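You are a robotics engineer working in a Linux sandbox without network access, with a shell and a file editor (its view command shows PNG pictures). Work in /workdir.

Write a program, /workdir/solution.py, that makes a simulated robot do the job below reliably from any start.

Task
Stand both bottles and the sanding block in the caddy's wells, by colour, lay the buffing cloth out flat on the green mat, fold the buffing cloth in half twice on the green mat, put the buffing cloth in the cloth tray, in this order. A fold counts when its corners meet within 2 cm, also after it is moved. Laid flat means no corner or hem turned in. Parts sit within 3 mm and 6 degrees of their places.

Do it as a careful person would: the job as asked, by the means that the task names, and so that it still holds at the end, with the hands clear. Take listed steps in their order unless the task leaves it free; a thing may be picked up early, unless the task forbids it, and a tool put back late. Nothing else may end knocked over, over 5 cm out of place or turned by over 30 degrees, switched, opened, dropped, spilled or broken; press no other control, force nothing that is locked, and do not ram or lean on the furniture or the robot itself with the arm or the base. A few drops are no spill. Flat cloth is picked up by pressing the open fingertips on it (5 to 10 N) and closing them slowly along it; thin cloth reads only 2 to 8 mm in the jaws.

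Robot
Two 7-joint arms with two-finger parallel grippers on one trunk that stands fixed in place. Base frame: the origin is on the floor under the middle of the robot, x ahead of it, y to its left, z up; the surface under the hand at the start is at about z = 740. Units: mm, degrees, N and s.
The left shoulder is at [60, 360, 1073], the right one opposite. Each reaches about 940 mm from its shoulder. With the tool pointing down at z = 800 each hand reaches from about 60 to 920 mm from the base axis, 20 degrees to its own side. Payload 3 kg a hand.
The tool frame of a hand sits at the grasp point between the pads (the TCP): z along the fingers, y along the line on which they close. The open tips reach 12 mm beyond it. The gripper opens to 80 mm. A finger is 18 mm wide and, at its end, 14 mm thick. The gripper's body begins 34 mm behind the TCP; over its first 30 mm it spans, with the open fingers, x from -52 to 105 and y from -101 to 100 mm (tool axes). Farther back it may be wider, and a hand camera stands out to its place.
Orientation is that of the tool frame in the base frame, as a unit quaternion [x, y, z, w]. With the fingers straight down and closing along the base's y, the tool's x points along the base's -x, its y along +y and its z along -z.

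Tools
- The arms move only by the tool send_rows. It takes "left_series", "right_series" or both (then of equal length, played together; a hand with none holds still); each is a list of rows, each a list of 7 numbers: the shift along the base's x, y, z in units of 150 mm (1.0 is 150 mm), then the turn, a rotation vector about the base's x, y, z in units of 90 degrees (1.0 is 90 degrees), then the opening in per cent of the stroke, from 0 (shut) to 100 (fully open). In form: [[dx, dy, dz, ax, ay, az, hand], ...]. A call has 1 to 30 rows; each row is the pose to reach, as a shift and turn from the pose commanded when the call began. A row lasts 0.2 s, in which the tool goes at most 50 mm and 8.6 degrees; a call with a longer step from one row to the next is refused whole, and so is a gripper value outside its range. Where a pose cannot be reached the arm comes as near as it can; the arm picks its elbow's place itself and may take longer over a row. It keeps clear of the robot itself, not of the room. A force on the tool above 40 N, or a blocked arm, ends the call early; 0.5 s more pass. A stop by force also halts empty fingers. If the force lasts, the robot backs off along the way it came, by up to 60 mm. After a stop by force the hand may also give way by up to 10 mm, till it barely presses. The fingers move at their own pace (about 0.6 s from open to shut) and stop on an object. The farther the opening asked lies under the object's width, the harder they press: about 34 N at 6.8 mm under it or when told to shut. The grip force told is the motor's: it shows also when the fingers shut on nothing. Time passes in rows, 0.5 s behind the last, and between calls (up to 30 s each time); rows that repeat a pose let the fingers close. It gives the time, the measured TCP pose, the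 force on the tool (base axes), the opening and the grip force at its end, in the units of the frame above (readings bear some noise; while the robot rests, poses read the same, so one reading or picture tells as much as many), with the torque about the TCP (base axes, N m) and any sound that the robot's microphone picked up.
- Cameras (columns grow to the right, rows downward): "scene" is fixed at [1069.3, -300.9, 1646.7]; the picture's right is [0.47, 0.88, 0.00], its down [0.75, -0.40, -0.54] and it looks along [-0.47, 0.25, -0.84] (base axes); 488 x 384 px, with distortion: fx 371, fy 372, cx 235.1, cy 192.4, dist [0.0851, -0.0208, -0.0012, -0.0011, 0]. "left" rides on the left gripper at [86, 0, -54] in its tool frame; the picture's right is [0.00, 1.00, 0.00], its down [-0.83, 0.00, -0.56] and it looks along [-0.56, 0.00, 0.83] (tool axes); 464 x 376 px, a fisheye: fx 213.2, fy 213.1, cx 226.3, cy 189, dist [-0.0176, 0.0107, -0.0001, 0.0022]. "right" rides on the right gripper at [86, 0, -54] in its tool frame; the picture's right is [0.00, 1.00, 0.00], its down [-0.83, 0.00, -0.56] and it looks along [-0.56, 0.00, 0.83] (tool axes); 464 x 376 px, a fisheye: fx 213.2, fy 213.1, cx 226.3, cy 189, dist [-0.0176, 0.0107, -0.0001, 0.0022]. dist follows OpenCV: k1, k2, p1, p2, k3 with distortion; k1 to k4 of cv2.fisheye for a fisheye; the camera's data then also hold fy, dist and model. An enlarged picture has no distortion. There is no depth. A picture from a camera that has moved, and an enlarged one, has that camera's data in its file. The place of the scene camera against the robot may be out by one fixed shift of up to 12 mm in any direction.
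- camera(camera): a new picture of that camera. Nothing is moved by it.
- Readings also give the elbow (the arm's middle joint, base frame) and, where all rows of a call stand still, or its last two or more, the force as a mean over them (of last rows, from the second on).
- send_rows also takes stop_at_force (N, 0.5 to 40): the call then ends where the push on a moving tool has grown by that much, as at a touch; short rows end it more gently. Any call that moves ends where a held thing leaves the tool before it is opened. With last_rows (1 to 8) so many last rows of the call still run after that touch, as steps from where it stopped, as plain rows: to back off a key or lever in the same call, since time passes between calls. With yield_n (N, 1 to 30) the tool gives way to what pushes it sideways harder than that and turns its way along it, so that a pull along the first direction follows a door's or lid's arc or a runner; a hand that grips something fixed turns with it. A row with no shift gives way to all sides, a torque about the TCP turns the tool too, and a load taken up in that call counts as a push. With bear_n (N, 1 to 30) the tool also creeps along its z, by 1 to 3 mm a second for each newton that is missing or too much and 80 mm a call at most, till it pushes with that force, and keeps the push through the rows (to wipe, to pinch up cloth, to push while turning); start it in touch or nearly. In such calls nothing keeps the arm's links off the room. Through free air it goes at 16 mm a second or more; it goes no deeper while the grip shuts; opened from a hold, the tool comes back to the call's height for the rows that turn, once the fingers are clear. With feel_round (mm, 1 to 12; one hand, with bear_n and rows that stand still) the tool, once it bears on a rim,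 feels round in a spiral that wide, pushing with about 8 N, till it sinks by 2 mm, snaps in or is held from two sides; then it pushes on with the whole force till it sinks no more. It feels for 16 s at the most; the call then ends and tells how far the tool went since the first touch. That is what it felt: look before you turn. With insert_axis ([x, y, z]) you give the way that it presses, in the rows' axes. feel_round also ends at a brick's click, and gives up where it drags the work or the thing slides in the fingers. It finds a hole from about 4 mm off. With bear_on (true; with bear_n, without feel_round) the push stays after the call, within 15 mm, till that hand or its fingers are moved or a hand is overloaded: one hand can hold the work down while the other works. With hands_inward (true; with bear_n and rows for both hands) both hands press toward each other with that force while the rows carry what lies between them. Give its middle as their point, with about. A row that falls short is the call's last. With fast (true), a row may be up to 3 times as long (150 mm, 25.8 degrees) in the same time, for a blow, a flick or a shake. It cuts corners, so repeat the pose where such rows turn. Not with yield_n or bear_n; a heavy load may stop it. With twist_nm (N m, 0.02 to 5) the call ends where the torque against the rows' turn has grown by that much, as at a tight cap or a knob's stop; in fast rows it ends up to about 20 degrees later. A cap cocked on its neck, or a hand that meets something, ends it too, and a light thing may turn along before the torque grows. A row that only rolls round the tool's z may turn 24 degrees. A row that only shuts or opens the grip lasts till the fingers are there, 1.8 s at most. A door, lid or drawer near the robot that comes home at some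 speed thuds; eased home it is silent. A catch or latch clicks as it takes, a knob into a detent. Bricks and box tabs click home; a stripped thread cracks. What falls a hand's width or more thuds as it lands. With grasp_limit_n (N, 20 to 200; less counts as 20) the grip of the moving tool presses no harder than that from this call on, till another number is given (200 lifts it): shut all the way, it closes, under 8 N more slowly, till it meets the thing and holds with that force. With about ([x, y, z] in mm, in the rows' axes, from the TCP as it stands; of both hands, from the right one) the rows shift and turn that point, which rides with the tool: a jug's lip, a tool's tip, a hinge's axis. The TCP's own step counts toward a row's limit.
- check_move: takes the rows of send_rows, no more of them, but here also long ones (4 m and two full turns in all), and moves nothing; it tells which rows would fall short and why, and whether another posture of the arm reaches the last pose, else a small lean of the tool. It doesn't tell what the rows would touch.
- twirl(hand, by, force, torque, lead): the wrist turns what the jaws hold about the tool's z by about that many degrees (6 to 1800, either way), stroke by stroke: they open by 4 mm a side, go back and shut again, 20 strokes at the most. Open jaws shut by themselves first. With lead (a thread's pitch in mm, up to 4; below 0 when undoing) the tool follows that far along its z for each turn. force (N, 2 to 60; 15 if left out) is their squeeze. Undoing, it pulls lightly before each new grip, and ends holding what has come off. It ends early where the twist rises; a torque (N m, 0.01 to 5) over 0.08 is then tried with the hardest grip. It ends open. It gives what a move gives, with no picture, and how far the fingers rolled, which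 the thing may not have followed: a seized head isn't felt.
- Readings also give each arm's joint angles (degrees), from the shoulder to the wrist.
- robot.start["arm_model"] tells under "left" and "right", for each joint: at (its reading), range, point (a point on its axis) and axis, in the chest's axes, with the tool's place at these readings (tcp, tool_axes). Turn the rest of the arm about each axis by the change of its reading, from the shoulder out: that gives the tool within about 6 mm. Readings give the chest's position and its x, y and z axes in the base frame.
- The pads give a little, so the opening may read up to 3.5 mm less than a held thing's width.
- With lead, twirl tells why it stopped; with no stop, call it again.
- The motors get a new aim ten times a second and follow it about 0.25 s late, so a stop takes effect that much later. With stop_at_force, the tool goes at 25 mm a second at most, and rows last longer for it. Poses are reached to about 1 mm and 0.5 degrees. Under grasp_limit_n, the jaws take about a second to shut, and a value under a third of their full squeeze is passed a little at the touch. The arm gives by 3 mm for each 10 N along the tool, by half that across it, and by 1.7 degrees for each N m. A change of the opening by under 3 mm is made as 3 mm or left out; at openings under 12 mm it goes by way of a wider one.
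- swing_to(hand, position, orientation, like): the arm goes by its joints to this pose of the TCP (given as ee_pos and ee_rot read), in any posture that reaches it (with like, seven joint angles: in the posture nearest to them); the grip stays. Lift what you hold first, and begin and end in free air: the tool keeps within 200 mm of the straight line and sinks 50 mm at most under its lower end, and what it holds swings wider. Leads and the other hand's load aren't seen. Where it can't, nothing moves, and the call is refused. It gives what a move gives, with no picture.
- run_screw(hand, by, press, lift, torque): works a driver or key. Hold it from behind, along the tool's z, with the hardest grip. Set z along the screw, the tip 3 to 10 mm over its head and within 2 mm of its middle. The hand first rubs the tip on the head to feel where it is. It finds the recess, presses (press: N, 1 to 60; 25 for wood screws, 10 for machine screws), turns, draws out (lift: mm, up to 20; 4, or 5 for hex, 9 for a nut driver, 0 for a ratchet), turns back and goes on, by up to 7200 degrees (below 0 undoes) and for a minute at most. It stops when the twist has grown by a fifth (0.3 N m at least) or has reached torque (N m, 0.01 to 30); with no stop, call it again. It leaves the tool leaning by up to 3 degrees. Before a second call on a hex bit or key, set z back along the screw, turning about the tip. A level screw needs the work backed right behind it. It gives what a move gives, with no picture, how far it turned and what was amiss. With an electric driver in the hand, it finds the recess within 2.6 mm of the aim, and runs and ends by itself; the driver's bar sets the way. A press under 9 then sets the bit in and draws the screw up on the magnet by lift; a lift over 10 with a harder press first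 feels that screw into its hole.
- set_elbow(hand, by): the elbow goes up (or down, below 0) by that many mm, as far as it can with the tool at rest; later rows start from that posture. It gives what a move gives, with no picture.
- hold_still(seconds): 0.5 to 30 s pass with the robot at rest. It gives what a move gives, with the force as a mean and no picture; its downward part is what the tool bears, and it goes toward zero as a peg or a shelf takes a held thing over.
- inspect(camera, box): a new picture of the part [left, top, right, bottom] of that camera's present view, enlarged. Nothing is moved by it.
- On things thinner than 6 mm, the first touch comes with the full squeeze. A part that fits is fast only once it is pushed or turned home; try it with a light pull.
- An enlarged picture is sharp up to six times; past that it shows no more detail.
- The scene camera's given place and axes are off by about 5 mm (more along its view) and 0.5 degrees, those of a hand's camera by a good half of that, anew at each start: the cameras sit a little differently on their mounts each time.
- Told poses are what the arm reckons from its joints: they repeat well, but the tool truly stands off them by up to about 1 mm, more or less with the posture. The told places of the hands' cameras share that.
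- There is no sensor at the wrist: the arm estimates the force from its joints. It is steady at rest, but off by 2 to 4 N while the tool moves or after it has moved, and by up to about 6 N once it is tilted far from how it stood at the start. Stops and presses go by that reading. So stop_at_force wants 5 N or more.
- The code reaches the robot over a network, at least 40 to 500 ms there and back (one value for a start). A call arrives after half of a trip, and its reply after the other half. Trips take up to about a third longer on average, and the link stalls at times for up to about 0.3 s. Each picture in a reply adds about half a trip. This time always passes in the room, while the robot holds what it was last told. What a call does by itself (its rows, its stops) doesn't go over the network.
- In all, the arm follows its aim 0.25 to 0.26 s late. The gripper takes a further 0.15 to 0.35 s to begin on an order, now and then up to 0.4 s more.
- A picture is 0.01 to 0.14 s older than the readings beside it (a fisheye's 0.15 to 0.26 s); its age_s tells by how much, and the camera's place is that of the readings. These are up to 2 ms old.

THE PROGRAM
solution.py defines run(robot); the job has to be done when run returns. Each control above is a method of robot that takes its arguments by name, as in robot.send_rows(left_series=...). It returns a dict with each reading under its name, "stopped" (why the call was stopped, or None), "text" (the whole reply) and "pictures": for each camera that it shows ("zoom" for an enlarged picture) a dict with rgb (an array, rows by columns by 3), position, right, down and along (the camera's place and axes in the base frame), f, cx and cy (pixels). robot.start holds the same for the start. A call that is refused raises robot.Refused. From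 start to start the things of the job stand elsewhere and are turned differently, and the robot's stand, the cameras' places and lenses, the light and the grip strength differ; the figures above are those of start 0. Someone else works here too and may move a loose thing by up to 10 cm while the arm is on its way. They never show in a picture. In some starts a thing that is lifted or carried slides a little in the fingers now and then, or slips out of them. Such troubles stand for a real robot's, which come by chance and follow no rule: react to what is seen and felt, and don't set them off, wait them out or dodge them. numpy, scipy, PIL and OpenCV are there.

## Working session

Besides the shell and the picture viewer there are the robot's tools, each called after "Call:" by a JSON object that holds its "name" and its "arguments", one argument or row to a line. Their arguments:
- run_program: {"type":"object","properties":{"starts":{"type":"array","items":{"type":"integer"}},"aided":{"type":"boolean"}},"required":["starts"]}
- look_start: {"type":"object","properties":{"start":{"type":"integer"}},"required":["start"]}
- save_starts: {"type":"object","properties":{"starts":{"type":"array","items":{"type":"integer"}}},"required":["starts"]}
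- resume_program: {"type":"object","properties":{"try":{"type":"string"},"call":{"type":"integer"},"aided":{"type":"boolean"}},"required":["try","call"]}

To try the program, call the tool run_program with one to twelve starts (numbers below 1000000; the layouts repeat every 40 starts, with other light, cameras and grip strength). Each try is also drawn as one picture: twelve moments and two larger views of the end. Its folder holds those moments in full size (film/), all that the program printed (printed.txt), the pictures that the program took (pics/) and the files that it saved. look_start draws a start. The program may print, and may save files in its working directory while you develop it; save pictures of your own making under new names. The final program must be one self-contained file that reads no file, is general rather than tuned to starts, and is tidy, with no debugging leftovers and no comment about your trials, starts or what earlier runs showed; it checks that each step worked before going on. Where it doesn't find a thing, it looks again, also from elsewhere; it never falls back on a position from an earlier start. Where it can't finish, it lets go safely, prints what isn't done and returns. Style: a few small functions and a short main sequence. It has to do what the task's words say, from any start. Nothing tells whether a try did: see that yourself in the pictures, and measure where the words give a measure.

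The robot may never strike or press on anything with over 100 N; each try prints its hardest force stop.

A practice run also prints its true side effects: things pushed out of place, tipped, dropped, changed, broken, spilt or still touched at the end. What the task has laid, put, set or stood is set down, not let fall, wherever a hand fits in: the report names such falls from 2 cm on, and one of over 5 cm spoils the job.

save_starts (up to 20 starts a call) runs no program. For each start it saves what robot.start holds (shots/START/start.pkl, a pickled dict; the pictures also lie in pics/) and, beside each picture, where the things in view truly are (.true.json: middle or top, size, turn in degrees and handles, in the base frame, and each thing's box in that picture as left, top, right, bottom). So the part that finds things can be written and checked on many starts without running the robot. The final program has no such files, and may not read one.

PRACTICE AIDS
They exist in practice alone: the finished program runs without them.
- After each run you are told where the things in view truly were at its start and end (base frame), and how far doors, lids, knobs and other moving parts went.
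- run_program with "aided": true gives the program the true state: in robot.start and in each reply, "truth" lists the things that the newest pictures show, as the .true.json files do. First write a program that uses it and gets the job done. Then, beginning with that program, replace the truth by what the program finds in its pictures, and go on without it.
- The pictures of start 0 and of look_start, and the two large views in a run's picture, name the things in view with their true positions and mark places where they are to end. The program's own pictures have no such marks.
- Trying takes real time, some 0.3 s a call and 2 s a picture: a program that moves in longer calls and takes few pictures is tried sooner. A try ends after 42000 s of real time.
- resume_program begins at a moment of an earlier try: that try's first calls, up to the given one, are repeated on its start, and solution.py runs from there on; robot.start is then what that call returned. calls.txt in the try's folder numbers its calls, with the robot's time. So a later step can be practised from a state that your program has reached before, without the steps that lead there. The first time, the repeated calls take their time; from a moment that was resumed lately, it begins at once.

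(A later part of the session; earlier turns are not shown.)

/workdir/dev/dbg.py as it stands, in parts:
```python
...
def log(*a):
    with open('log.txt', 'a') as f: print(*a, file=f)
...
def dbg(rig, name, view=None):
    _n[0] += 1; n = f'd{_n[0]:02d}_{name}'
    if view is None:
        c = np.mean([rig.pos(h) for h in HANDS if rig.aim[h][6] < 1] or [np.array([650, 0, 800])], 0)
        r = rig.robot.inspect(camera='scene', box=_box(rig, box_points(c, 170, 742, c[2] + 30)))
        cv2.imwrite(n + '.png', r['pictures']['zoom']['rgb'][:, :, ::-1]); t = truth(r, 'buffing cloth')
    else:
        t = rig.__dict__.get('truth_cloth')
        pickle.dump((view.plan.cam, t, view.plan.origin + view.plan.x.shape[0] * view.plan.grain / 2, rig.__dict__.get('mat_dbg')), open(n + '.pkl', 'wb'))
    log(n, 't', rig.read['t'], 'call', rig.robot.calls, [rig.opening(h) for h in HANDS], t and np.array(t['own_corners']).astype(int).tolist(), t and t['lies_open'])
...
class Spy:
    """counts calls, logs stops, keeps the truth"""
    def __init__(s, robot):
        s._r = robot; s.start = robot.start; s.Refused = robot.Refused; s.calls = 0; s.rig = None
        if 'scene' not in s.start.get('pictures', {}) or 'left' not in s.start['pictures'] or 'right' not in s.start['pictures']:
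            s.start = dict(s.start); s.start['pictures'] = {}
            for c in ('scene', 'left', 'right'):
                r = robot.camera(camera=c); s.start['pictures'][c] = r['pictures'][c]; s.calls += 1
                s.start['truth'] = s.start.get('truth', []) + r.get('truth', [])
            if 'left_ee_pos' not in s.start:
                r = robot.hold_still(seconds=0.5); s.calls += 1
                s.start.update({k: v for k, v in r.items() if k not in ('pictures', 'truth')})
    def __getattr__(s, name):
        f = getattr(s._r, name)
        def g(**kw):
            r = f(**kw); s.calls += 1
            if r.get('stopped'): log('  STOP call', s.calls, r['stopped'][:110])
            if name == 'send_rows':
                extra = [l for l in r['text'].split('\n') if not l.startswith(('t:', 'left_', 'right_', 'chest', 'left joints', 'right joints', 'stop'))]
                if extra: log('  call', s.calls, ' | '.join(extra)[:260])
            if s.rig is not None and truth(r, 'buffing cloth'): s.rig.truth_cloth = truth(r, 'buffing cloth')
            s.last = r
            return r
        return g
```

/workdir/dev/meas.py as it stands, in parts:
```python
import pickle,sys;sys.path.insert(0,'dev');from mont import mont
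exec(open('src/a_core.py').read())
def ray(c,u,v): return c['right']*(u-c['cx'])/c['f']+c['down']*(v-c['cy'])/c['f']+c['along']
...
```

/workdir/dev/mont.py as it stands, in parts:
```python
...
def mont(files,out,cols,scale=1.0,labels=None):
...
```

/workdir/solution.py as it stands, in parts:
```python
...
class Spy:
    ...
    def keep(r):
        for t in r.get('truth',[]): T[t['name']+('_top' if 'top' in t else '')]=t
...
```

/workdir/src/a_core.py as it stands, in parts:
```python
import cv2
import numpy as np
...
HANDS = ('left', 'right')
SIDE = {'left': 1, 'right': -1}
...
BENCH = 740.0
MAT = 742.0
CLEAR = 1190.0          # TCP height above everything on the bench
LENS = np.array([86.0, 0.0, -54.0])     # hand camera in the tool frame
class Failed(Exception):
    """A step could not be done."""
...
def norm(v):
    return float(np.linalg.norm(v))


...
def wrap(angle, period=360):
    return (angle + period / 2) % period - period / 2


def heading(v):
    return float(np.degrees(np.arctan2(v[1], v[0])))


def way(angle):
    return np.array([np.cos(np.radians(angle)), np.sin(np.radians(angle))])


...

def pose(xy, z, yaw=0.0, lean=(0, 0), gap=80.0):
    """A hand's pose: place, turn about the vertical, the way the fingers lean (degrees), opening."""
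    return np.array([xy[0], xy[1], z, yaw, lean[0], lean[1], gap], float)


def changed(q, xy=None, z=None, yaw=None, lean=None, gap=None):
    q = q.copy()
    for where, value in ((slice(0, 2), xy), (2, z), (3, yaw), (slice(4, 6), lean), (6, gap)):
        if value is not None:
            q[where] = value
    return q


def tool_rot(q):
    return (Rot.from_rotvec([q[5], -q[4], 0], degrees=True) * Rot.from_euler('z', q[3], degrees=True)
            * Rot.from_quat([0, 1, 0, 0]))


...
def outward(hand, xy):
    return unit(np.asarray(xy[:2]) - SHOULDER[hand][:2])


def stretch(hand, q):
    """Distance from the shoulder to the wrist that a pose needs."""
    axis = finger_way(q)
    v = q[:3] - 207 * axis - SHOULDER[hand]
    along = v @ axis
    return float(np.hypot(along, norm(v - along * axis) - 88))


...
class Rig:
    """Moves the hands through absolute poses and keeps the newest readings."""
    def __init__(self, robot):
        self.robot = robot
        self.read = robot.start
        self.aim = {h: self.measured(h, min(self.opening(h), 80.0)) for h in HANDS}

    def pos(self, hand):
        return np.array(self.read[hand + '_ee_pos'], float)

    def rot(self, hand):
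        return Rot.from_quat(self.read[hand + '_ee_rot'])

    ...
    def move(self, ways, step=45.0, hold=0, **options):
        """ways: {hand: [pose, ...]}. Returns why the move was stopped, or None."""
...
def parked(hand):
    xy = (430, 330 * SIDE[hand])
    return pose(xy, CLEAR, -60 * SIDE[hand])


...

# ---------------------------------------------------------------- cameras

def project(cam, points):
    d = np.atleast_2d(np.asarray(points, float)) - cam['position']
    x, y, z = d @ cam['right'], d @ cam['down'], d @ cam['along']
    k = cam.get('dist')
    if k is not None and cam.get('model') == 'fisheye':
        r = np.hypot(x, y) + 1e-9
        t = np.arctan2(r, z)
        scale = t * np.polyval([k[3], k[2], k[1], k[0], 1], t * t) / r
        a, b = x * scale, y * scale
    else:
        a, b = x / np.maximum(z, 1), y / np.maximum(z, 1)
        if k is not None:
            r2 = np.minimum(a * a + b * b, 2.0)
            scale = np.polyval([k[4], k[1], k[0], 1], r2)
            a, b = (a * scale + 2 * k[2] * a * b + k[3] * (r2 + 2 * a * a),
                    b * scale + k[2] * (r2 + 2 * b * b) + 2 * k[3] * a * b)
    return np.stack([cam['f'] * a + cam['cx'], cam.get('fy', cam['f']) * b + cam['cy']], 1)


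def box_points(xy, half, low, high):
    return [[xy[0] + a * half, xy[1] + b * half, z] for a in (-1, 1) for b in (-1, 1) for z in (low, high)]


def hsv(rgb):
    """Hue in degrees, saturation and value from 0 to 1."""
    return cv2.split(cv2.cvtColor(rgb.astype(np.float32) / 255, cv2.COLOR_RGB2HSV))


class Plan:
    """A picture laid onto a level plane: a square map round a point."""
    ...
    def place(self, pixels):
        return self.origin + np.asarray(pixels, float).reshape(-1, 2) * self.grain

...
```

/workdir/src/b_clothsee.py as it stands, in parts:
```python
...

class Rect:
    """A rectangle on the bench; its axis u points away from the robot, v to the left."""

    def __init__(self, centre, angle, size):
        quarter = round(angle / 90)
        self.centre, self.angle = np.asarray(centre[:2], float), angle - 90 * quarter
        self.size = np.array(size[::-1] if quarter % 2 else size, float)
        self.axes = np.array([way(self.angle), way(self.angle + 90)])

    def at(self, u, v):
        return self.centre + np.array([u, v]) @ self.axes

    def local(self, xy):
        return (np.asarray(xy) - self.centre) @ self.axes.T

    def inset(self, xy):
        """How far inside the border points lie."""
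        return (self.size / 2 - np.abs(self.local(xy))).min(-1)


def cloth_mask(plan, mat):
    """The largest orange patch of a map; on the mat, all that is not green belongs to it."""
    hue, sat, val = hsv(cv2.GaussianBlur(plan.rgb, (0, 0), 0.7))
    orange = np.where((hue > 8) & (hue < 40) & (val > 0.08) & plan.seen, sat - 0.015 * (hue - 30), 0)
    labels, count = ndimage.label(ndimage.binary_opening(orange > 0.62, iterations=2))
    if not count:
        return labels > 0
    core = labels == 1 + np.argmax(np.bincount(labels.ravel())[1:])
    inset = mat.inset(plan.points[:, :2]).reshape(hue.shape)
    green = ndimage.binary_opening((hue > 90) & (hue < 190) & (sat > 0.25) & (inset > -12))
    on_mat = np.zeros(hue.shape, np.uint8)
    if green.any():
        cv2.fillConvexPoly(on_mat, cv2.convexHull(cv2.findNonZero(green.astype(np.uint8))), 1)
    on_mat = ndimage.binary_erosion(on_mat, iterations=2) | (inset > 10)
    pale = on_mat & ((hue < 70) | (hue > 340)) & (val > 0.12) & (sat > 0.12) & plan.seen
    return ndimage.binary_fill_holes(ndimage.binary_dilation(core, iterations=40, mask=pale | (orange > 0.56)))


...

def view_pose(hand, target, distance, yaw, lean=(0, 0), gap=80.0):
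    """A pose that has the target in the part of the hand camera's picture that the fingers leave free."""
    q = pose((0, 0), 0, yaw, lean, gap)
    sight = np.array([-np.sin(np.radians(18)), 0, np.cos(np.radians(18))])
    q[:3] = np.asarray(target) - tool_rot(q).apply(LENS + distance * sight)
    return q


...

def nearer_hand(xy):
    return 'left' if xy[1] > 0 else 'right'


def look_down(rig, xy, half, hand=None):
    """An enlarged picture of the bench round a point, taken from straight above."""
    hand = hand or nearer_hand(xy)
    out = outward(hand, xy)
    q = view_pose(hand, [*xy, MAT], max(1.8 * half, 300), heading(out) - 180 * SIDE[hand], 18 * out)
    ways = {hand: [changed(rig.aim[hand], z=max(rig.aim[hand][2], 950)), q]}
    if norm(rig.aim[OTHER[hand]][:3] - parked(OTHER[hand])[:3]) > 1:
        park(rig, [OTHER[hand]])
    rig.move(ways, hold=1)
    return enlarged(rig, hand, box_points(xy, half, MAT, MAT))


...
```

View /workdir/dev/m1.png

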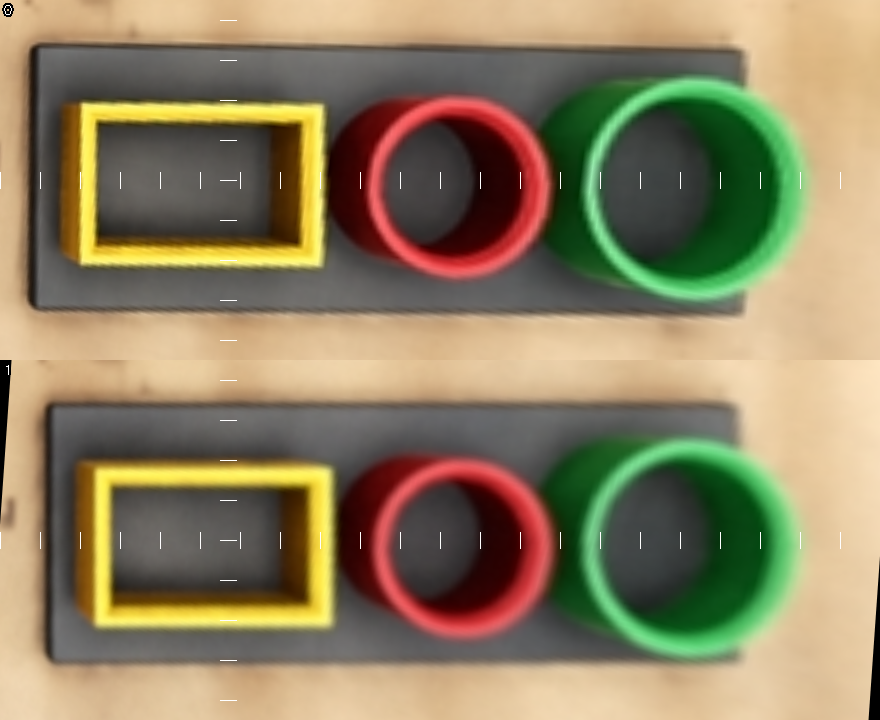

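```bash
cd /workdir && mkdir -p old && cp src/*.py old/ && git init -q 2>/dev/null; mv src/b_clothsee.py src/d_clothsee.py; mv src/c_spread.py src/e_spread.py
python3 - <<'EOF'
import re
s=open('src/d_clothsee.py').read()
rect=s[s.index('class Rect'):s.index('def cloth_mask')]
s=s.replace(rect,'')
s=s[:s.index('def view_pose')]+s[s.index('def look_down'):]
open('src/d_clothsee.py','w').write(s)
a=open('src/a_core.py').read()
a=a.replace('def pose(xy',rect+'def pose(xy',1)
a=a[:a.index('\n\n# ---------------------------------------------------------------- cameras')]
a=a.replace('import cv2','import itertools\n\nimport cv2',1)
a=a.replace('''    xy = (430, 330 * SIDE[hand])
    return pose(xy, CLEAR, -60 * SIDE[hand])''','''    return pose((520, 330 * SIDE[hand]), CLEAR)''')
a=a.replace('def stretch(','''def nearer_hand(xy):
    return 'left' if xy[1] > 0 else 'right'


def stretch(''')
open('src/a_core.py','w').write(a)
o=open('old/a_core.py').read()
proj=o[o.index('def project'):o.index('def box_points')]
rest=o[o.index('def hsv'):]
open('src/b_see.py','w').write('''

# ---------------------------------------------------------------- cameras

'''+proj+'''def remounted(cam, mount):
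    """A camera shifted (mm) and turned (degrees) along its own axes."""
    axes = np.array([cam['right'], cam['down'], cam['along']], float)
    right, down, along = Rot.from_rotvec(mount[3:], degrees=True).as_matrix().T @ axes
    return dict(cam, position=cam['position'] + mount[:3] @ axes, right=right, down=down, along=along)


def picture(rig, hand, points=None):
    """A picture of a hand's camera; with points, an enlarged one of the part that holds them."""
    if points is None:
        return remounted(rig.robot.camera(camera=hand)['pictures'][hand], rig.mount[hand])
    start = rig.robot.start
    cam = dict(start['pictures'][hand])
    turn = rig.rot(hand) * Rot.from_quat(start[hand + '_ee_rot']).inv()
    cam['position'] = rig.pos(hand) + turn.apply(cam['position'] - np.array(start[hand + '_ee_pos']))
    cam.update({axis: turn.apply(np.array(cam[axis])) for axis in ('right', 'down', 'along')})
    size = np.array(cam['rgb'].shape[1::-1])
    uv = project(cam, points)
    low, high = np.clip(uv.min(0), 0, size - 24), np.clip(uv.max(0) + 1, 24, size)
    box = [int(v) for v in (*low, *np.maximum(high, low + 24))]
    zoom = rig.robot.inspect(camera=hand, box=box)['pictures']['zoom']
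    to_zoom = np.array([[np.dot(zoom[a], cam[b]) for b in ('right', 'down', 'along')] for a in ('right', 'down', 'along')])
    return remounted(zoom, (rig.mount[hand].reshape(2, 3) @ to_zoom.T).ravel())


def view_pose(target, distance, yaw, lean=(0, 0)):
    """A pose that has the target in the part of the hand camera's picture that the fingers leave free."""
    q = pose((0, 0), 0, yaw, lean)
    sight = np.array([-np.sin(np.radians(18)), 0, np.cos(np.radians(18))])
    q[:3] = np.asarray(target) - tool_rot(q).apply(LENS + distance * sight)
    return q


'''+rest+'''

# ---------------------------------------------------------------- finding rigid things

def box_body(length, width, low, high):
    return np.array([[a * length / 2, b * width / 2, z] for a in (-1, 1) for b in (-1, 1) for z in (low, high)])


def round_body(diameter, low, high):
    return np.array([[*way(a) * diameter / 2, z] for a in range(0, 360, 10) for z in (low, high)])


def put(body, place):
    """A body's points at a place: x, y, z and the turn about the vertical."""
    c, s = way(place[3])
    return body @ np.array([[c, s, 0], [-s, c, 0], [0, 0, 1]]) + place[:3]


def colour_mask(rgb, colour):
    hue, sat, val = hsv(cv2.GaussianBlur(rgb, (0, 0), 0.6))
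    middle, spread, least = {'green': (135, 45, 0.25), 'blue': (215, 25, 0.3), 'red': (354, 17, 0.45),
                             'yellow': (51, 19, np.clip(0.75 - 0.02 * (hue - 38), 0.35, 0.8))}[colour]
    return (np.abs(wrap(hue - middle)) < spread) & (sat > least) & (val > 0.1)


def find_edges(cam, mask, body, place, reach, count=64):
    """Follows a convex body's silhouette and finds the border of its colour within reach (mm) of it.
    Returns the body's points, and for each the line in the picture that it should fall on, scaled to mm."""
    uv = project(cam, put(body, place))
    hull = cv2.convexHull(uv.astype(np.float32), returnPoints=False)[:, 0]
    hull = np.r_[hull, hull[0]]
    sides = np.diff(uv[hull], axis=0)
    run = np.r_[0, np.cumsum(np.linalg.norm(sides, axis=1))]
    marks = (np.arange(count) + 0.5) * run[-1] / count
    own = np.stack([np.interp(marks, run, c) for c in body[hull].T], 1)
    normal = sides[np.searchsorted(run, marks) - 1][:, ::-1] * [1, -1]
    normal /= np.linalg.norm(normal, axis=1, keepdims=True)
    scale = norm(put(body, place).mean(0) - cam['position']) / cam['f']
    steps = np.arange(-reach / scale - 2, reach / scale + 2, 0.5)
    between = steps[:-1] + 0.25
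    start = project(cam, put(own, place))
    lines = (start[:, None] + steps[:, None] * normal[:, None]).astype(np.float32)
    inside = cv2.remap(mask.astype(np.float32), lines, None, cv2.INTER_LINEAR, borderMode=cv2.BORDER_REPLICATE) > 0.5
    border = inside[:, :-1] & ~inside[:, 1:] & (np.abs(between) <= reach / scale)
    nearest = between[np.where(border, np.abs(between), np.inf).argmin(1)]
    shades = cv2.remap(cam['rgb'].astype(np.float32), lines, None, cv2.INTER_LINEAR)
    weight = ((np.diff(shades, axis=1) ** 2).sum(2) + 1e-6) * (np.abs(between - nearest[:, None]) <= 1.5)
    offset = (normal * start).sum(1) + weight @ between / weight.sum(1)
    found = border.any(1)
    return own[found], scale * normal[found], scale * offset[found]


def fit(cams, bodies, place, reaches=(12, 6, 3), calibrate=False):
    """Fits coloured bodies that share one place to pictures, if asked together with the camera's mount.
    Returns the place, the share of the silhouettes that was found there, and the mount."""
    masks = {(i, c): colour_mask(cam['rgb'], c) for i, cam in enumerate(cams) for c in bodies}
    trust = np.array([1e-3, 1e-3, 1e-2, 0.5, 0.5, 0.5, 5, 5, 5])[:9 if calibrate else 3]

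    def unpack(x):
        return np.asarray(place, float) + [x[0], x[1], 0, x[2]], x[3:] if calibrate else np.zeros(6)

    def misfit(x):
        at, mount = unpack(x)
        moved = [remounted(cam, mount) for cam in cams] if calibrate else cams
        return np.concatenate([trust * x] + [(project(moved[i], put(own, at)) * normal).sum(1) - offset
                                             for i, own, normal, offset in edges if len(own)])

    x = np.zeros(len(trust))
    for reach in reaches:
        at, mount = unpack(x)
        edges = [(i, *find_edges(remounted(cams[i], mount), mask, bodies[c], at, reach))
                 for (i, c), mask in masks.items()]
        x = optimize.least_squares(misfit, x, loss='cauchy', f_scale=reach / 3, max_nfev=20).x
    at, mount = unpack(x)
    return at, (np.abs(misfit(x)[len(x):]) < 1.5).sum() / (64 * len(masks)), mount


def find_sheet(cams, colour, size, z):
    """A rectangular patch of one colour and about this size, from the camera that is nearest to it."""
    found = []
    for cam in cams:
        plan = Plan(cam, (680, 0), 800, z, 2.5)
        mask = ndimage.binary_opening(colour_mask(plan.rgb, colour), iterations=3)
        for contour in cv2.findContours(mask.astype(np.uint8), cv2.RETR_EXTERNAL, cv2.CHAIN_APPROX_SIMPLE)[0]:
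            points = plan.place(contour).astype(np.float32)
            centre, sides, angle = cv2.minAreaRect(points)
            if max(abs(s / size - 1) for s in sides) < 0.14 and cv2.contourArea(points) > 0.6 * size ** 2:
                found.append((norm(centre - cam['position'][:2]), Rect(centre, angle, sides)))
    return min(found, key=lambda f: f[0])[1] if found else None


def survey(rig):
    """Finds the mat and the tray from high above."""
    mat = tray = None
    for shift in ((0, 0), (90, -90), (-70, 60)):
        rig.move({h: [changed(rig.aim[h], z=CLEAR), changed(parked(h), xy=parked(h)[:2] + shift * np.array([1, SIDE[h]]))]
                  for h in HANDS}, hold=1)
        cams = [picture(rig, h) for h in HANDS]
        mat = mat or find_sheet(cams, 'green', 380, MAT)
        tray = tray or find_sheet(cams, 'blue', TRAY_SIZE, TRAY_RIM - 6)
        if mat and tray:
            return mat, tray
    raise Failed('the tray was not found' if mat else 'the mat was not found')
''')
EOF
sed -i 's/^CLEAR = 1190.0 /TRAY_SIZE, TRAY_FLOOR, TRAY_RIM = 210.0, 744.0, 765.0\nCLEAR = 1190.0 /' src/a_core.py
sed -i 's/^        self.read = robot.start$/        self.read = robot.start\n        self.mount = {h: np.zeros(6) for h in HANDS}/' src/a_core.py
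cat > dev/e8.py <<'EOF'


def run(robot):
    robot=Spy(robot); rig=Rig(robot); robot.rig=rig
    mat,tray=survey(rig)
    print(mat.centre.round(),round(mat.angle,1),mat.size.round(),tray.centre.round(),round(tray.angle),tray.size.round())
    side=-np.sign(mat.local(tray.centre)[1]); c=mat.at(-side*60,side*330); h='left' if side>0 else 'right'
    out={}
    rig.move({h:[view_pose([*c,BENCH],520,heading(outward(h,c)))]},hold=1)
    out['wide']=picture(rig,h,put(box_body(700,420,0,0),[*c,BENCH,mat.angle]))
    c=mat.at(-side*70,side*270); o=outward(h,c)
    for k,(turn,d) in enumerate(((0,300),(-90,220),(-170,260))):
        rig.move({h:[view_pose([*c,760],d,heading(o)+turn*SIDE[h],o*(0,10,30)[k])]},hold=2); log(rig.read[h+'_joint angles'],rig.pos(h))
        out[k]=picture(rig,h,put(box_body(220,100,0,30),[*c,BENCH,mat.angle]))
    pickle.dump((out,robot.T,(mat.centre,mat.angle,mat.size),side),open('views.pkl','wb'))
EOF
python3 - <<'EOF'
s=open('/workdir/dev/dbg.py').read()
s=s.replace("s.calls = 0; s.rig = None","s.calls = 0; s.rig = None; s.T = {}; s.keep(robot.start)")
s=s.replace("    def __getattr__","    def keep(s, r):\n        for t in r.get('truth', []): s.T[t['name'] + ('_top' if 'top' in t else '')] = t\n    def __getattr__")
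s=s.replace("            s.last = r\n","            s.last = r; s.keep(r)\n")
s=s.replace("box_points(c, 170, 742, c[2] + 30)","put(box_body(340, 340, 742, c[2] + 30), [c[0], c[1], 0, 0])")
open('/workdir/dev/dbg.py','w').write(s)
EOF
cat src/a_core.py src/b_see.py dev/dbg.py dev/e8.py > solution.py
```

```text
(no output)
```

Call:
{"name": "run_program", "arguments": {
  "starts": [1,6,14,15,16],
  "aided": true
}}

```text
start 1: the program ran to its end; ended at 17 s after 11 calls; force stops 0; side effects: none; picture: runs/010_start1/film.png
truly, at the start (base frame, mm): polish bottle middle [469.0, 362.0, 790.0], turned 165.0 degrees; sealant bottle middle [713.0, 391.0, 786.0], turned 54.0 degrees; sanding block middle [623.0, 385.0, 763.0], turned 14.0 degrees; buffing cloth middle [671.0, 64.0, 763.0], its own corners [[608.0, 93.0, 746.0], [598.0, 2.0, 760.0], [724.0, 95.0, 743.0], [688.0, 166.0, 743.0]], 23% lying open; green mat top [676.0, 40.0, 742.0], turned -90.0 degrees; cloth tray top [654.0, -304.0, 744.0], turned -99.0 degrees; blue test lead middle [590.0, 681.0, 742.0]; cloth tray middle [654.0, -304.0, 752.0], turned -99.0 degrees; red test lead middle [590.0, 581.0, 742.0]
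truly, at the end (base frame, mm): polish bottle middle [469.0, 362.0, 790.0], turned 165.0 degrees; sealant bottle middle [713.0, 391.0, 786.0], turned 54.0 degrees; sanding block middle [623.0, 385.0, 763.0], turned 14.0 degrees; buffing cloth middle [671.0, 64.0, 763.0], its own corners [[608.0, 93.0, 746.0], [598.0, 2.0, 760.0], [724.0, 95.0, 743.0], [688.0, 166.0, 743.0]], 23% lying open; green mat top [676.0, 40.0, 742.0], turned -90.0 degrees; cloth tray top [654.0, -304.0, 744.0], turned -99.0 degrees; polishing caddy middle [608.0, 310.0, 754.0], turned 0.0 degrees; red test lead middle [590.0, 581.0, 742.0]; red plug middle [708.0, 554.0, 746.0], turned -90.0 degrees; red plug middle [709.0, 605.0, 746.0], turned -90.0 degrees; blue test lead middle [590.0, 681.0, 742.0]; blue plug middle [709.0, 654.0, 746.0], turned -90.0 degrees; right lamp cluster middle [807.0, 624.0, 804.0], turned -90.0 degrees
[670.  39.] -0.8 [378. 397.] [ 652. -311.] -9 [212. 208.]

start 6: the program ran to its end; ended at 18 s after 11 calls; force stops 0; side effects: none; picture: runs/010_start6/film.png
truly, at the start (base frame, mm): polish bottle middle [523.0, 111.0, 790.0], turned 143.0 degrees; sealant bottle middle [874.0, 12.0, 786.0], turned 113.0 degrees; sanding block middle [604.0, 213.0, 763.0], turned -174.0 degrees; buffing cloth middle [796.0, -281.0, 759.0], its own corners [[747.0, -244.0, 743.0], [695.0, -300.0, 768.0], [840.0, -295.0, 743.0], [838.0, -186.0, 743.0]], 27% lying open; green mat top [748.0, -235.0, 742.0], turned -104.0 degrees; cloth tray top [692.0, -598.0, 744.0], turned -119.0 degrees; polishing caddy middle [744.0, 44.0, 754.0], turned -14.0 degrees; red test lead middle [787.0, 311.0, 742.0]; red plug middle [897.0, 259.0, 746.0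], turned -104.0 degrees
truly, at the end (base frame, mm): polish bottle middle [523.0, 111.0, 790.0], turned 143.0 degrees; sealant bottle middle [874.0, 12.0, 786.0], turned 113.0 degrees; sanding block middle [604.0, 213.0, 763.0], turned -174.0 degrees; buffing cloth middle [796.0, -281.0, 759.0], its own corners [[747.0, -244.0, 743.0], [695.0, -300.0, 768.0], [840.0, -295.0, 743.0], [838.0, -186.0, 743.0]], 27% lying open; green mat top [748.0, -235.0, 742.0], turned -104.0 degrees; cloth tray top [692.0, -598.0, 744.0], turned -119.0 degrees; polishing caddy middle [744.0, 44.0, 754.0], turned -14.0 degrees; red test lead middle [787.0, 311.0, 742.0]; red plug middle [897.0, 259.0, 746.0], turned -104.0 degrees; red plug middle [908.0, 307.0, 746.0], turned -104.0 degrees; blue test lead middle [810.0, 408.0, 742.0]; blue plug middle [920.0, 356.0, 746.0], turned -104.0 degrees; right lamp cluster middle [1008.0, 304.0, 804.0], turned -104.0 degrees
[ 741. -237.] -13.6 [372. 393.] [ 685. -598.] -29 [216. 210.]

start 14: the program ran to its end; ended at 14 s after 11 calls; force stops 0; side effects: none; picture: runs/010_start14/film.png
truly, at the start (base frame, mm): polish bottle middle [871.0, -199.0, 790.0], turned -47.0 degrees; sealant bottle middle [648.0, -206.0, 786.0], turned 137.0 degrees; sanding block middle [717.0, -303.0, 763.0], turned -109.0 degrees; buffing cloth middle [632.0, 199.0, 761.0], its own corners [[674.0, 166.0, 743.0], [711.0, 243.0, 762.0], [582.0, 173.0, 743.0], [610.0, 106.0, 743.0]], 22% lying open; green mat top [709.0, 166.0, 742.0], turned 81.0 degrees; cloth tray top [820.0, 501.0, 744.0], turned 94.0 degrees; red plug middle [605.0, -339.0, 746.0], turned 81.0 degrees; right lamp cluster middle [498.0, -394.0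, 804.0], turned 81.0 degrees; red plug middle [598.0, -388.0, 746.0], turned 81.0 degrees; red test lead middle [719.0, -382.0, 742.0]; polishing caddy middle [738.0, -111.0, 754.0], turned 171.0 degrees; blue plug middle [590.0, -438.0, 746.0], turned 81.0 degrees; blue test lead middle [704.0, -481.0, 742.0]; blue plug middle [583.0, -487.0, 746.0], turned 81.0 degrees; green plug middle [575.0, -537.0, 746.0], turned 81.0 degrees; breakout box middle [458.0, -595.0, 786.0], turned 81.0 degrees
truly, at the end (base frame, mm): polish bottle middle [871.0, -199.0, 790.0], turned -47.0 degrees; sealant bottle middle [648.0, -206.0, 786.0], turned 137.0 degrees; sanding block middle [717.0, -303.0, 763.0], turned -109.0 degrees; buffing cloth middle [632.0, 199.0, 761.0], its own corners [[674.0, 166.0, 743.0], [711.0, 243.0, 762.0], [582.0, 173.0, 743.0], [610.0, 106.0, 743.0]], 22% lying open; green mat top [709.0, 166.0, 742.0], turned 81.0 degrees; cloth tray top [820.0, 501.0, 744.0], turned 94.0 degrees; polishing caddy middle [738.0, -111.0, 754.0], turned 171.0 degrees; red plug middle [605.0, -339.0, 746.0], turned 81.0 degrees; red plug middle [598.0, -388.0, 746.0], turned 81.0 degrees; red test lead middle [719.0, -382.0, 742.0]; right lamp cluster middle [498.0, -394.0, 804.0], turned 81.0 degrees; blue plug middle [590.0, -438.0, 746.0], turned 81.0 degrees; blue test lead middle [704.0, -481.0, 742.0]; blue plug middle [583.0, -487.0, 746.0], turned 81.0 degrees; green plug middle [575.0, -537.0, 746.0], turned 81.0 degrees
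[706. 173.] -8.6 [373. 393.] [813. 503.] 4 [214. 208.]

start 15: the program ran to its end; ended at 18 s after 11 calls; force stops 0; side effects: none; picture: runs/010_start15/film.png
truly, at the start (base frame, mm): polish bottle middle [963.0, -307.0, 790.0], turned 12.0 degrees; sealant bottle middle [617.0, -353.0, 786.0], turned -155.0 degrees; sanding block middle [695.0, -257.0, 763.0], turned -53.0 degrees; buffing cloth middle [751.0, 13.0, 763.0], its own corners [[817.0, -12.0, 743.0], [830.0, 68.0, 770.0], [699.0, -29.0, 749.0], [746.0, -82.0, 745.0]], 22% lying open; green mat top [724.0, 32.0, 742.0], turned 98.0 degrees; cloth tray top [680.0, 388.0, 744.0], turned 114.0 degrees; cloth tray middle [680.0, 388.0, 752.0], turned 114.0 degrees; right lamp cluster middle [679.0, -565.0, 804.0], turned 98.0 degrees; red plug middle [767.0, -482.0, 746.0], turned 98.0 degrees; polishing caddy middle [830.0, -226.0, 754.0], turned -172.0 degrees; red plug middle [773.0, -532.0, 746.0], turned 98.0 degrees
truly, at the end (base frame, mm): polish bottle middle [963.0, -307.0, 790.0], turned 12.0 degrees; sealant bottle middle [617.0, -353.0, 786.0], turned -155.0 degrees; sanding block middle [695.0, -257.0, 763.0], turned -53.0 degrees; buffing cloth middle [751.0, 13.0, 763.0], its own corners [[817.0, -12.0, 743.0], [830.0, 68.0, 770.0], [699.0, -29.0, 749.0], [746.0, -82.0, 745.0]], 22% lying open; green mat top [724.0, 32.0, 742.0], turned 98.0 degrees; cloth tray top [680.0, 388.0, 744.0], turned 114.0 degrees; polishing caddy middle [830.0, -226.0, 754.0], turned -172.0 degrees; red plug middle [767.0, -482.0, 746.0], turned 98.0 degrees; red plug middle [773.0, -532.0, 746.0], turned 98.0 degrees; right lamp cluster middle [679.0, -565.0,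 804.0], turned 98.0 degrees; red test lead middle [888.0, -491.0, 742.0]; blue plug middle [780.0, -581.0, 746.0], turned 98.0 degrees; blue test lead middle [902.0, -590.0, 742.0]; blue plug middle [787.0, -631.0, 746.0], turned 98.0 degrees
[723.  33.] 7.6 [379. 398.] [681. 388.] 24 [214. 211.]

start 16: the program ran to its end; ended at 20 s after 11 calls; force stops 0; side effects: none; picture: runs/010_start16/film.png
truly, at the start (base frame, mm): polish bottle middle [577.0, 442.0, 790.0], turned 43.0 degrees; sealant bottle middle [776.0, 553.0, 786.0], turned -138.0 degrees; sanding block middle [706.0, 540.0, 763.0], turned -161.0 degrees; buffing cloth middle [726.0, 51.0, 761.0], its own corners [[687.0, 90.0, 743.0], [637.0, 21.0, 757.0], [748.0, 90.0, 748.0], [761.0, 142.0, 745.0]], 20% lying open; green mat top [739.0, 107.0, 742.0], turned -79.0 degrees; cloth tray top [715.0, -262.0, 744.0], turned -65.0 degrees; blue test lead middle [530.0, 719.0, 742.0]; red test lead middle [549.0, 621.0, 742.0]
truly, at the end (base frame, mm): polish bottle middle [577.0, 442.0, 790.0], turned 43.0 degrees; sealant bottle middle [776.0, 553.0, 786.0], turned -138.0 degrees; sanding block middle [706.0, 540.0, 763.0], turned -161.0 degrees; buffing cloth middle [726.0, 51.0, 761.0], its own corners [[687.0, 90.0, 743.0], [637.0, 21.0, 757.0], [748.0, 90.0, 748.0], [761.0, 142.0, 745.0]], 20% lying open; green mat top [739.0, 107.0, 742.0], turned -79.0 degrees; cloth tray top [715.0, -262.0, 744.0], turned -65.0 degrees; polishing caddy middle [620.0, 359.0, 754.0], turned 11.0 degrees; red test lead middle [549.0, 621.0, 742.0]; red plug middle [670.0, 618.0, 746.0], turned -79.0 degrees; red plug middle [661.0, 668.0, 746.0], turned -79.0 degrees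; blue test lead middle [530.0, 719.0, 742.0]; blue plug middle [651.0, 717.0, 746.0], turned -79.0 degrees; right lamp cluster middle [753.0, 706.0, 804.0], turned -79.0 degrees
[741. 105.] 10.4 [378. 399.] [ 712. -266.] 25 [212. 208.]
```

```bash
cd /workdir && cat > src/c1_partsee.py <<'EOF'


# ---------------------------------------------------------------- seeing the caddy and its parts

WELL_FLOOR, WELL_RIM = BENCH + 6, BENCH + 28


class Part:
    """A thing for the caddy: its coloured body, its height with the cap, and its well along the caddy."""

    def __init__(self, name, colour, body, top, well, sleeve):
        self.name, self.colour, self.body, self.top, self.well = name, colour, body, top, well
        self.sleeve = sleeve + [well, 0, 0]
        self.size = np.ptp(body, axis=0)
        self.round = len(body) > 8
        self.place = None

    def seat(self, caddy):
        return np.array([*(caddy[:2] + self.well * way(caddy[3])), WELL_FLOOR, caddy[3]])


def make_parts():
    return [Part('sanding block', 'yellow', box_body(49.5, 29.5, 0, 46), 46, -58, box_body(61, 41, 6, 28)),
            Part('sealant bottle', 'red', round_body(34, 1, 68), 92, 5, round_body(45, 6, 28)),
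            Part('polish bottle', 'green', round_body(44, 1, 76), 100, 62, round_body(55, 6, 28))]


def spot_caddy(cam, parts, centre):
    """The place where sleeves of the three colours stand in a row, or None."""
    plan = Plan(cam, centre, 260, WELL_RIM, 2.0)
    masks = {p: cv2.GaussianBlur(colour_mask(plan.rgb, p.colour).astype(np.float32), (0, 0), 2) for p in parts}
    rings = {}
    for part, mask in masks.items():
        radius = np.hypot(*np.mgrid[-20:21, -20:21]) * plan.grain - np.ptp(part.sleeve[:, 1]) / 2
        wall, hole = np.abs(radius + 2) < 3, radius < -15
        rings[part] = cv2.filter2D(mask, -1, wall / wall.sum() - 0.9 * hole / hole.sum())
    scores = np.array([np.min([np.roll(rings[p], np.round(-p.well * way(a) / plan.grain).astype(int), (1, 0))
                               for p in parts], 0) for a in range(0, 360, 5)])
    turn, row, column = np.unravel_index(scores.argmax(), scores.shape)
    place, share, _ = fit([cam], {p.colour: p.sleeve for p in parts}, [*plan.place([column, row])[0], BENCH, 5 * turn])
    log('caddy', place.round(1), round(share, 2), scores.max().round(2))
    return place if share > 0.5 else None


def spot_part(cam, part, caddy, mat):
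    """The place where a part stands on the bench, or None."""
    plan = Plan(cam, caddy, 400, BENCH + part.size[2], 2.0)
    mask = colour_mask(plan.rgb, part.colour) & plan.seen
    mask = ndimage.binary_opening(mask).astype(np.float32)
    blobs = cv2.GaussianBlur(mask, (0, 0), 7) - cv2.GaussianBlur(mask, (0, 0), 16)
    rows, columns = np.nonzero((blobs == ndimage.maximum_filter(blobs, 15)) & (blobs > 0.06))
    best, most = None, 0.45
    for xy in plan.place(np.c_[columns, rows]):
        if mat.inset(xy) > 0:
            continue
        for turn in (0,) if part.round else (0, 60, 120):
            place, share, _ = fit([cam], {part.colour: part.body}, [*xy, BENCH, turn], (16, 10, 6, 3))
            log('  ', part.name, place.round(1), round(share, 2))
            share -= max(0, norm(place[:2] - caddy[:2]) - 250) / 500
            if share > most and norm(place[:2] - part.seat(caddy)[:2]) > 40:
                best, most = place, share
    return best
EOF
cat > dev/t1.py <<'EOF'
import pickle,sys,time;sys.path.insert(0,'dev');from mont import mont
for f in ('a_core','b_see','c1_partsee'): exec(open(f'src/{f}.py').read())
log=print
I=[]
for s in (1,6,14,15,16):
    o,T,m,side=pickle.load(open(f'runs/010_start{s}/views.pkl','rb')); mat=Rect(*m); parts=make_parts()
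    I+=[v['rgb'][:,:,::-1] for v in o.values()]
    t=time.time();c=spot_caddy(o['wide'],parts,mat.at(0,side*300))
    cams=[o[k] for k in (0,1,2)]
    c,sh,mount=fit(cams,{p.colour:p.sleeve for p in parts},c,calibrate=True)
    print('==',s,c.round(1),sh,mount.round(2),T['polishing caddy']['centre'],T['polishing caddy']['yaw'],time.time()-t)
    for p in parts:
        print(p.name,[ (Rect(c,0,(1,1)).local(fit([remounted(k,mount)],{p.colour:p.sleeve-[p.well,0,0]},[*p.seat(c)[:2],BENCH,c[3]])[0][:2])@np.array([way(c[3]),way(c[3]+90)]).T).round(1).tolist() for k in cams])
    log=lambda *a:None
    for p in parts:
        t=time.time();r=spot_part(remounted(o['wide'],mount),p,c,mat);print(p.name,r if r is None else r.round(1),T[p.name]['centre'],T[p.name]['yaw'],round(time.time()-t,2))
mont(I,'dev/m1.png',8,0.5)
EOF
python3 dev/t1.py
```

```text
caddy [606.  309.3 740.  179.3] 0.6 0.5
== 1 [607.9 310.8 740.  179.3] 0.7881944444444444 [-0.25  2.73 -0.86 -0.02  0.25  0.1 ] [608.0, 310.0, 754.0] 0.0 0.14583396911621094
sanding block [[-65.7, -0.1], [-58.5, 0.3], [-58.0, 0.0]]
sealant bottle [[3.0, -0.0], [3.7, 0.0], [4.1, -0.3]]
polish bottle [[62.2, 0.1], [62.8, -0.1], [62.1, -0.1]]
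sanding block [622.7 386.8 740.   13.2] [623.0, 385.0, 763.0] 14.0 0.18
sealant bottle [712.5 392.1 740.  -78.8] [713.0, 391.0, 786.0] 54.0 0.09
polish bottle [467.  364.  740.   -1.1] [469.0, 362.0, 790.0] 165.0 0.06
== 6 [743.6  44.1 740.  163.2] 0.7760416666666666 [-1.19  1.74 -1.8  -0.04 -0.71  3.17] [744.0, 44.0, 754.0] -14.0 0.16581964492797852
sanding block [[-65.2, -0.1], [-58.7, 1.0], [-57.5, -0.1]]
sealant bottle [[3.2, -0.1], [3.7, 0.3], [3.3, -0.2]]
polish bottle [[62.4, 0.1], [62.6, -0.1], [62.3, -0.2]]
sanding block [609.5 222.1 740.    2.9] [604.0, 213.0, 763.0] -174.0 0.18
sealant bottle [869.1   5.6 740.  -48.3] [874.0, 12.0, 786.0] 113.0 0.09
polish bottle [523.  123.9 740.  -37.6] [523.0, 111.0, 790.0] 143.0 0.1Traceback (most recent call last):
  File "/workdir/dev/t1.py", line 10, in <module>
    c,sh,mount=fit(cams,{p.colour:p.sleeve for p in parts},c,calibrate=True)
               ~~~^^^^^^^^^^^^^^^^^^^^^^^^^^^^^^^^^^^^^^^^^^^^^^^^^^^^^^^^^^
  File "<string>", line 151, in fit
  File "<string>", line 119, in find_edges
ValueError: arange: cannot compute length
```

View /workdir/dev/m1.png

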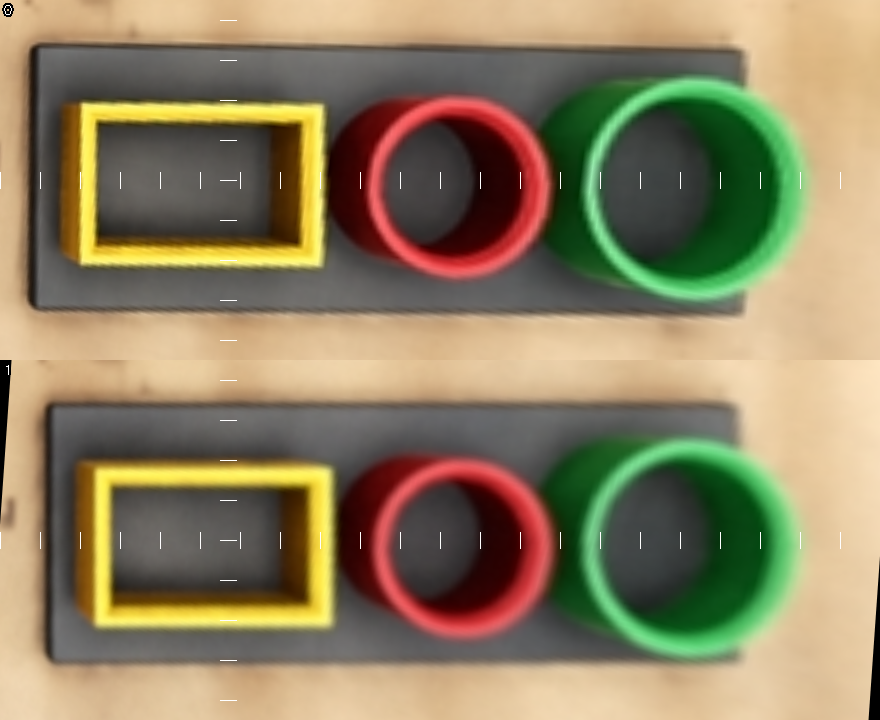

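```bash
cd /workdir && python3 - <<'EOF'
s=open('src/b_see.py').read()
a=s.index('def remounted'); b=s.index('def view_pose')
s=s[:a]+'''def turned(cam, turn, position):
    return dict(cam, position=position, **{a: turn.apply(np.array(cam[a])) for a in ('right', 'down', 'along')})


def remounted(cam, mount):
    """A hand's camera shifted (mm) and turned (degrees) in the tool's axes."""
    shift, turn = cam['tool'].apply(np.reshape(mount, (2, 3)))
    return turned(cam, Rot.from_rotvec(turn, degrees=True), cam['position'] + shift)


def picture(rig, hand, points=None):
    """A picture of a hand's camera; with points, an enlarged one of the part that holds them."""
    if points is None:
        cam = rig.robot.camera(camera=hand)['pictures'][hand]
    else:
        start = rig.robot.start
        whole = turned(start['pictures'][hand], rig.rot(hand) * Rot.from_quat(start[hand + '_ee_rot']).inv(),
                       rig.pos(hand) + rig.rot(hand).apply(LENS))
        size, uv = np.array(whole['rgb'].shape[1::-1]), project(whole, points)
        low, high = np.clip(uv.min(0), 0, size - 24), np.clip(uv.max(0) + 1, 24, size)
        box = [int(v) for v in (*low, *np.maximum(high, low + 24))]
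        cam = rig.robot.inspect(camera=hand, box=box)['pictures']['zoom']
    return remounted(dict(cam, tool=rig.rot(hand)), rig.mount[hand])


'''+s[b:]
s=s.replace('''        return np.concatenate([trust * x] + [(project(moved[i], put(own, at)) * normal).sum(1) - offset
                                             for i, own, normal, offset in edges if len(own)])
''','''        return np.concatenate([(project(moved[i], put(own, at)) * normal).sum(1) - offset
                               for i, own, normal, offset in edges])
''')
s=s.replace("x = optimize.least_squares(misfit, x, loss='cauchy', f_scale=reach / 3, max_nfev=20).x",
"x = optimize.least_squares(lambda x: np.r_[trust * x, np.arctan(misfit(x) * 2 / reach) * reach / 2],\n                                   x, max_nfev=20).x")
s=s.replace("misfit(x)[len(x):]","misfit(x)")
open('src/b_see.py','w').write(s)
s=open('dev/t1.py').read()
s=s.replace("    I+=[v['rgb'][:,:,::-1] for v in o.values()]\n","""    h='left' if side>0 else 'right'; cc=mat.at(-side*70,side*270); oo=outward(h,cc)
    for k,turn in enumerate((0,-90,-170)): o[k]['tool']=tool_rot(pose((0,0),0,heading(oo)+turn*side,oo*(0,10,30)[k]))
    o['wide']['tool']=tool_rot(pose((0,0),0,heading(outward(h,mat.at(-side*60,side*330)))))
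""")
s=s.replace("    cams=[o","    if c is None: print('NONE'); c=np.array([*cc,740,mat.angle+90+90*side])\n    cams=[o")
s=s.replace("    log=lambda *a:None\n","""    for v in o.values():
        im=v['rgb'][:,:,::-1].copy(); v=remounted(v,mount)
        for p in parts:
            m=colour_mask(v['rgb'],p.colour); im[m&~ndimage.binary_erosion(m)]=(255,0,0)
            own,n,off=find_edges(v,m,p.sleeve,c,3)
            for q in project(v,put(own,c)): cv2.circle(im,tuple(q.round().astype(int).tolist()),1,(255,255,255),-1)
        if s in (6,14): I.append(im)
    log=lambda *a:print(*a) if a[0]=='caddy' else None
""").replace("8,0.5","4,1")
open('dev/t1.py','w').write(s)
EOF
python3 dev/t1.py
```

```text
caddy [606.  309.3 740.  179.4] 0.62 0.5
== 1 [607.9 310.8 740.  179.2] 0.7881944444444444 [-1.71 -0.12 -2.24 -0.24 -0.02 -0.02] [608.0, 310.0, 754.0] 0.0 0.1835765838623047
sanding block [[-65.7, -0.1], [-58.6, 0.0], [-58.1, 0.0]]
sealant bottle [[3.0, 0.0], [3.7, -0.0], [4.2, -0.2]]
polish bottle [[62.3, 0.1], [62.8, -0.1], [62.1, -0.1]]
sanding block [622.7 386.7 740.   13.2] [623.0, 385.0, 763.0] 14.0 0.23
sealant bottle [712.4 392.1 740.  -55.6] [713.0, 391.0, 786.0] 54.0 0.11
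polish bottle [467. 364. 740.  -1.] [469.0, 362.0, 790.0] 165.0 0.07
caddy [742.6  43.4 740.  166.1] 0.55 0.43
== 6 [743.3  44.4 740.  166.2] 0.7864583333333334 [-0.21 -0.57 -3.   -0.14 -0.06  0.13] [744.0, 44.0, 754.0] -14.0 0.16587495803833008
sanding block [[-65.3, -0.1], [-58.1, 0.8], [-57.6, -0.2]]
sealant bottle [[3.2, 0.1], [3.6, 0.3], [3.3, -0.1]]
polish bottle [[62.4, 0.0], [62.7, 0.1], [62.3, -0.1]]
sanding block [603.3 214.8 740.    5.5] [604.0, 213.0, 763.0] -174.0 0.26
sealant bottle [874.3  11.4 740.   12.1] [874.0, 12.0, 786.0] 113.0 0.12
polish bottle [521.4 112.7 740.  -20.6] [523.0, 111.0, 790.0] 143.0 0.13
caddy [ 736.1 -109.6  740.   353.2] 0.48 0.36
NONE
== 14 [ 739.  -110.7  740.    -9.1] 0.9340277777777778 [-0.94 -3.85 -1.74 -0.28 -0.1   0.17] [738.0, -111.0, 754.0] 171.0 0.19323110580444336
sanding block [[-58.3, -0.3], [-58.1, -0.1], [-58.4, -0.1]]
sealant bottle [[4.6, -0.0], [4.2, 0.0], [4.3, -0.0]]
polish bottle [[63.0, 0.0], [62.8, 0.1], [62.9, 0.0]]
sanding block [ 716.6 -302.3  740.    69.2] [717.0, -303.0, 763.0] -109.0 0.19
sealant bottle None [648.0, -206.0, 786.0] 137.0 0.12
polish bottle [ 871.6 -199.3  740.    46. ] [871.0, -199.0, 790.0] -47.0 0.15
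caddy [ 825.2 -229.5  740.     8.2] 0.62 0.41
== 15 [ 830.6 -227.2  740.     7.9] 0.8871527777777778 [-1.81 -2.15 -2.23 -0.52 -0.39 -0.01] [830.0, -226.0, 754.0] -172.0 0.17334866523742676
sanding block [[-58.3, -0.2], [-58.3, 0.2], [-58.6, 0.6]]
sealant bottle [[4.4, -0.0], [4.5, 0.1], [4.6, -0.1]]
polish bottle [[62.9, 0.1], [63.1, 0.1], [63.0, 0.0]]
sanding block [ 696.3 -257.4  740.   126.3] [695.0, -257.0, 763.0] -53.0 0.13
sealant bottle [ 617.7 -354.7  740.    32.1] [617.0, -353.0, 786.0] -155.0 0.12
polish bottle [ 964.9 -307.4  740.    48.7] [963.0, -307.0, 790.0] 12.0 0.09
caddy [625.8 358.7 740.  190. ] 0.49 0.48
NONE
== 16 [620.  359.1 740.  190.6] 0.7829861111111112 [ 4.93 -1.84 -6.03 -0.1   0.12  0.06] [620.0, 359.0, 754.0] 11.0 0.18175292015075684
sanding block [[-57.4, 0.0], [-58.5, 0.4], [-58.6, -0.4]]
sealant bottle [[3.4, 0.2], [3.8, -0.2], [4.0, -0.5]]
polish bottle [[62.3, 0.0], [62.6, 0.0], [62.1, -0.0]]
sanding block [707.9 539.3 740.   19.9] [706.0, 540.0, 763.0] -161.0 0.19
sealant bottle [778.2 551.7 740.   13. ] [776.0, 553.0, 786.0] -138.0 0.13
polish bottle [577.4 440.5 740.    3. ] [577.0, 442.0, 790.0] 43.0 0.09
```

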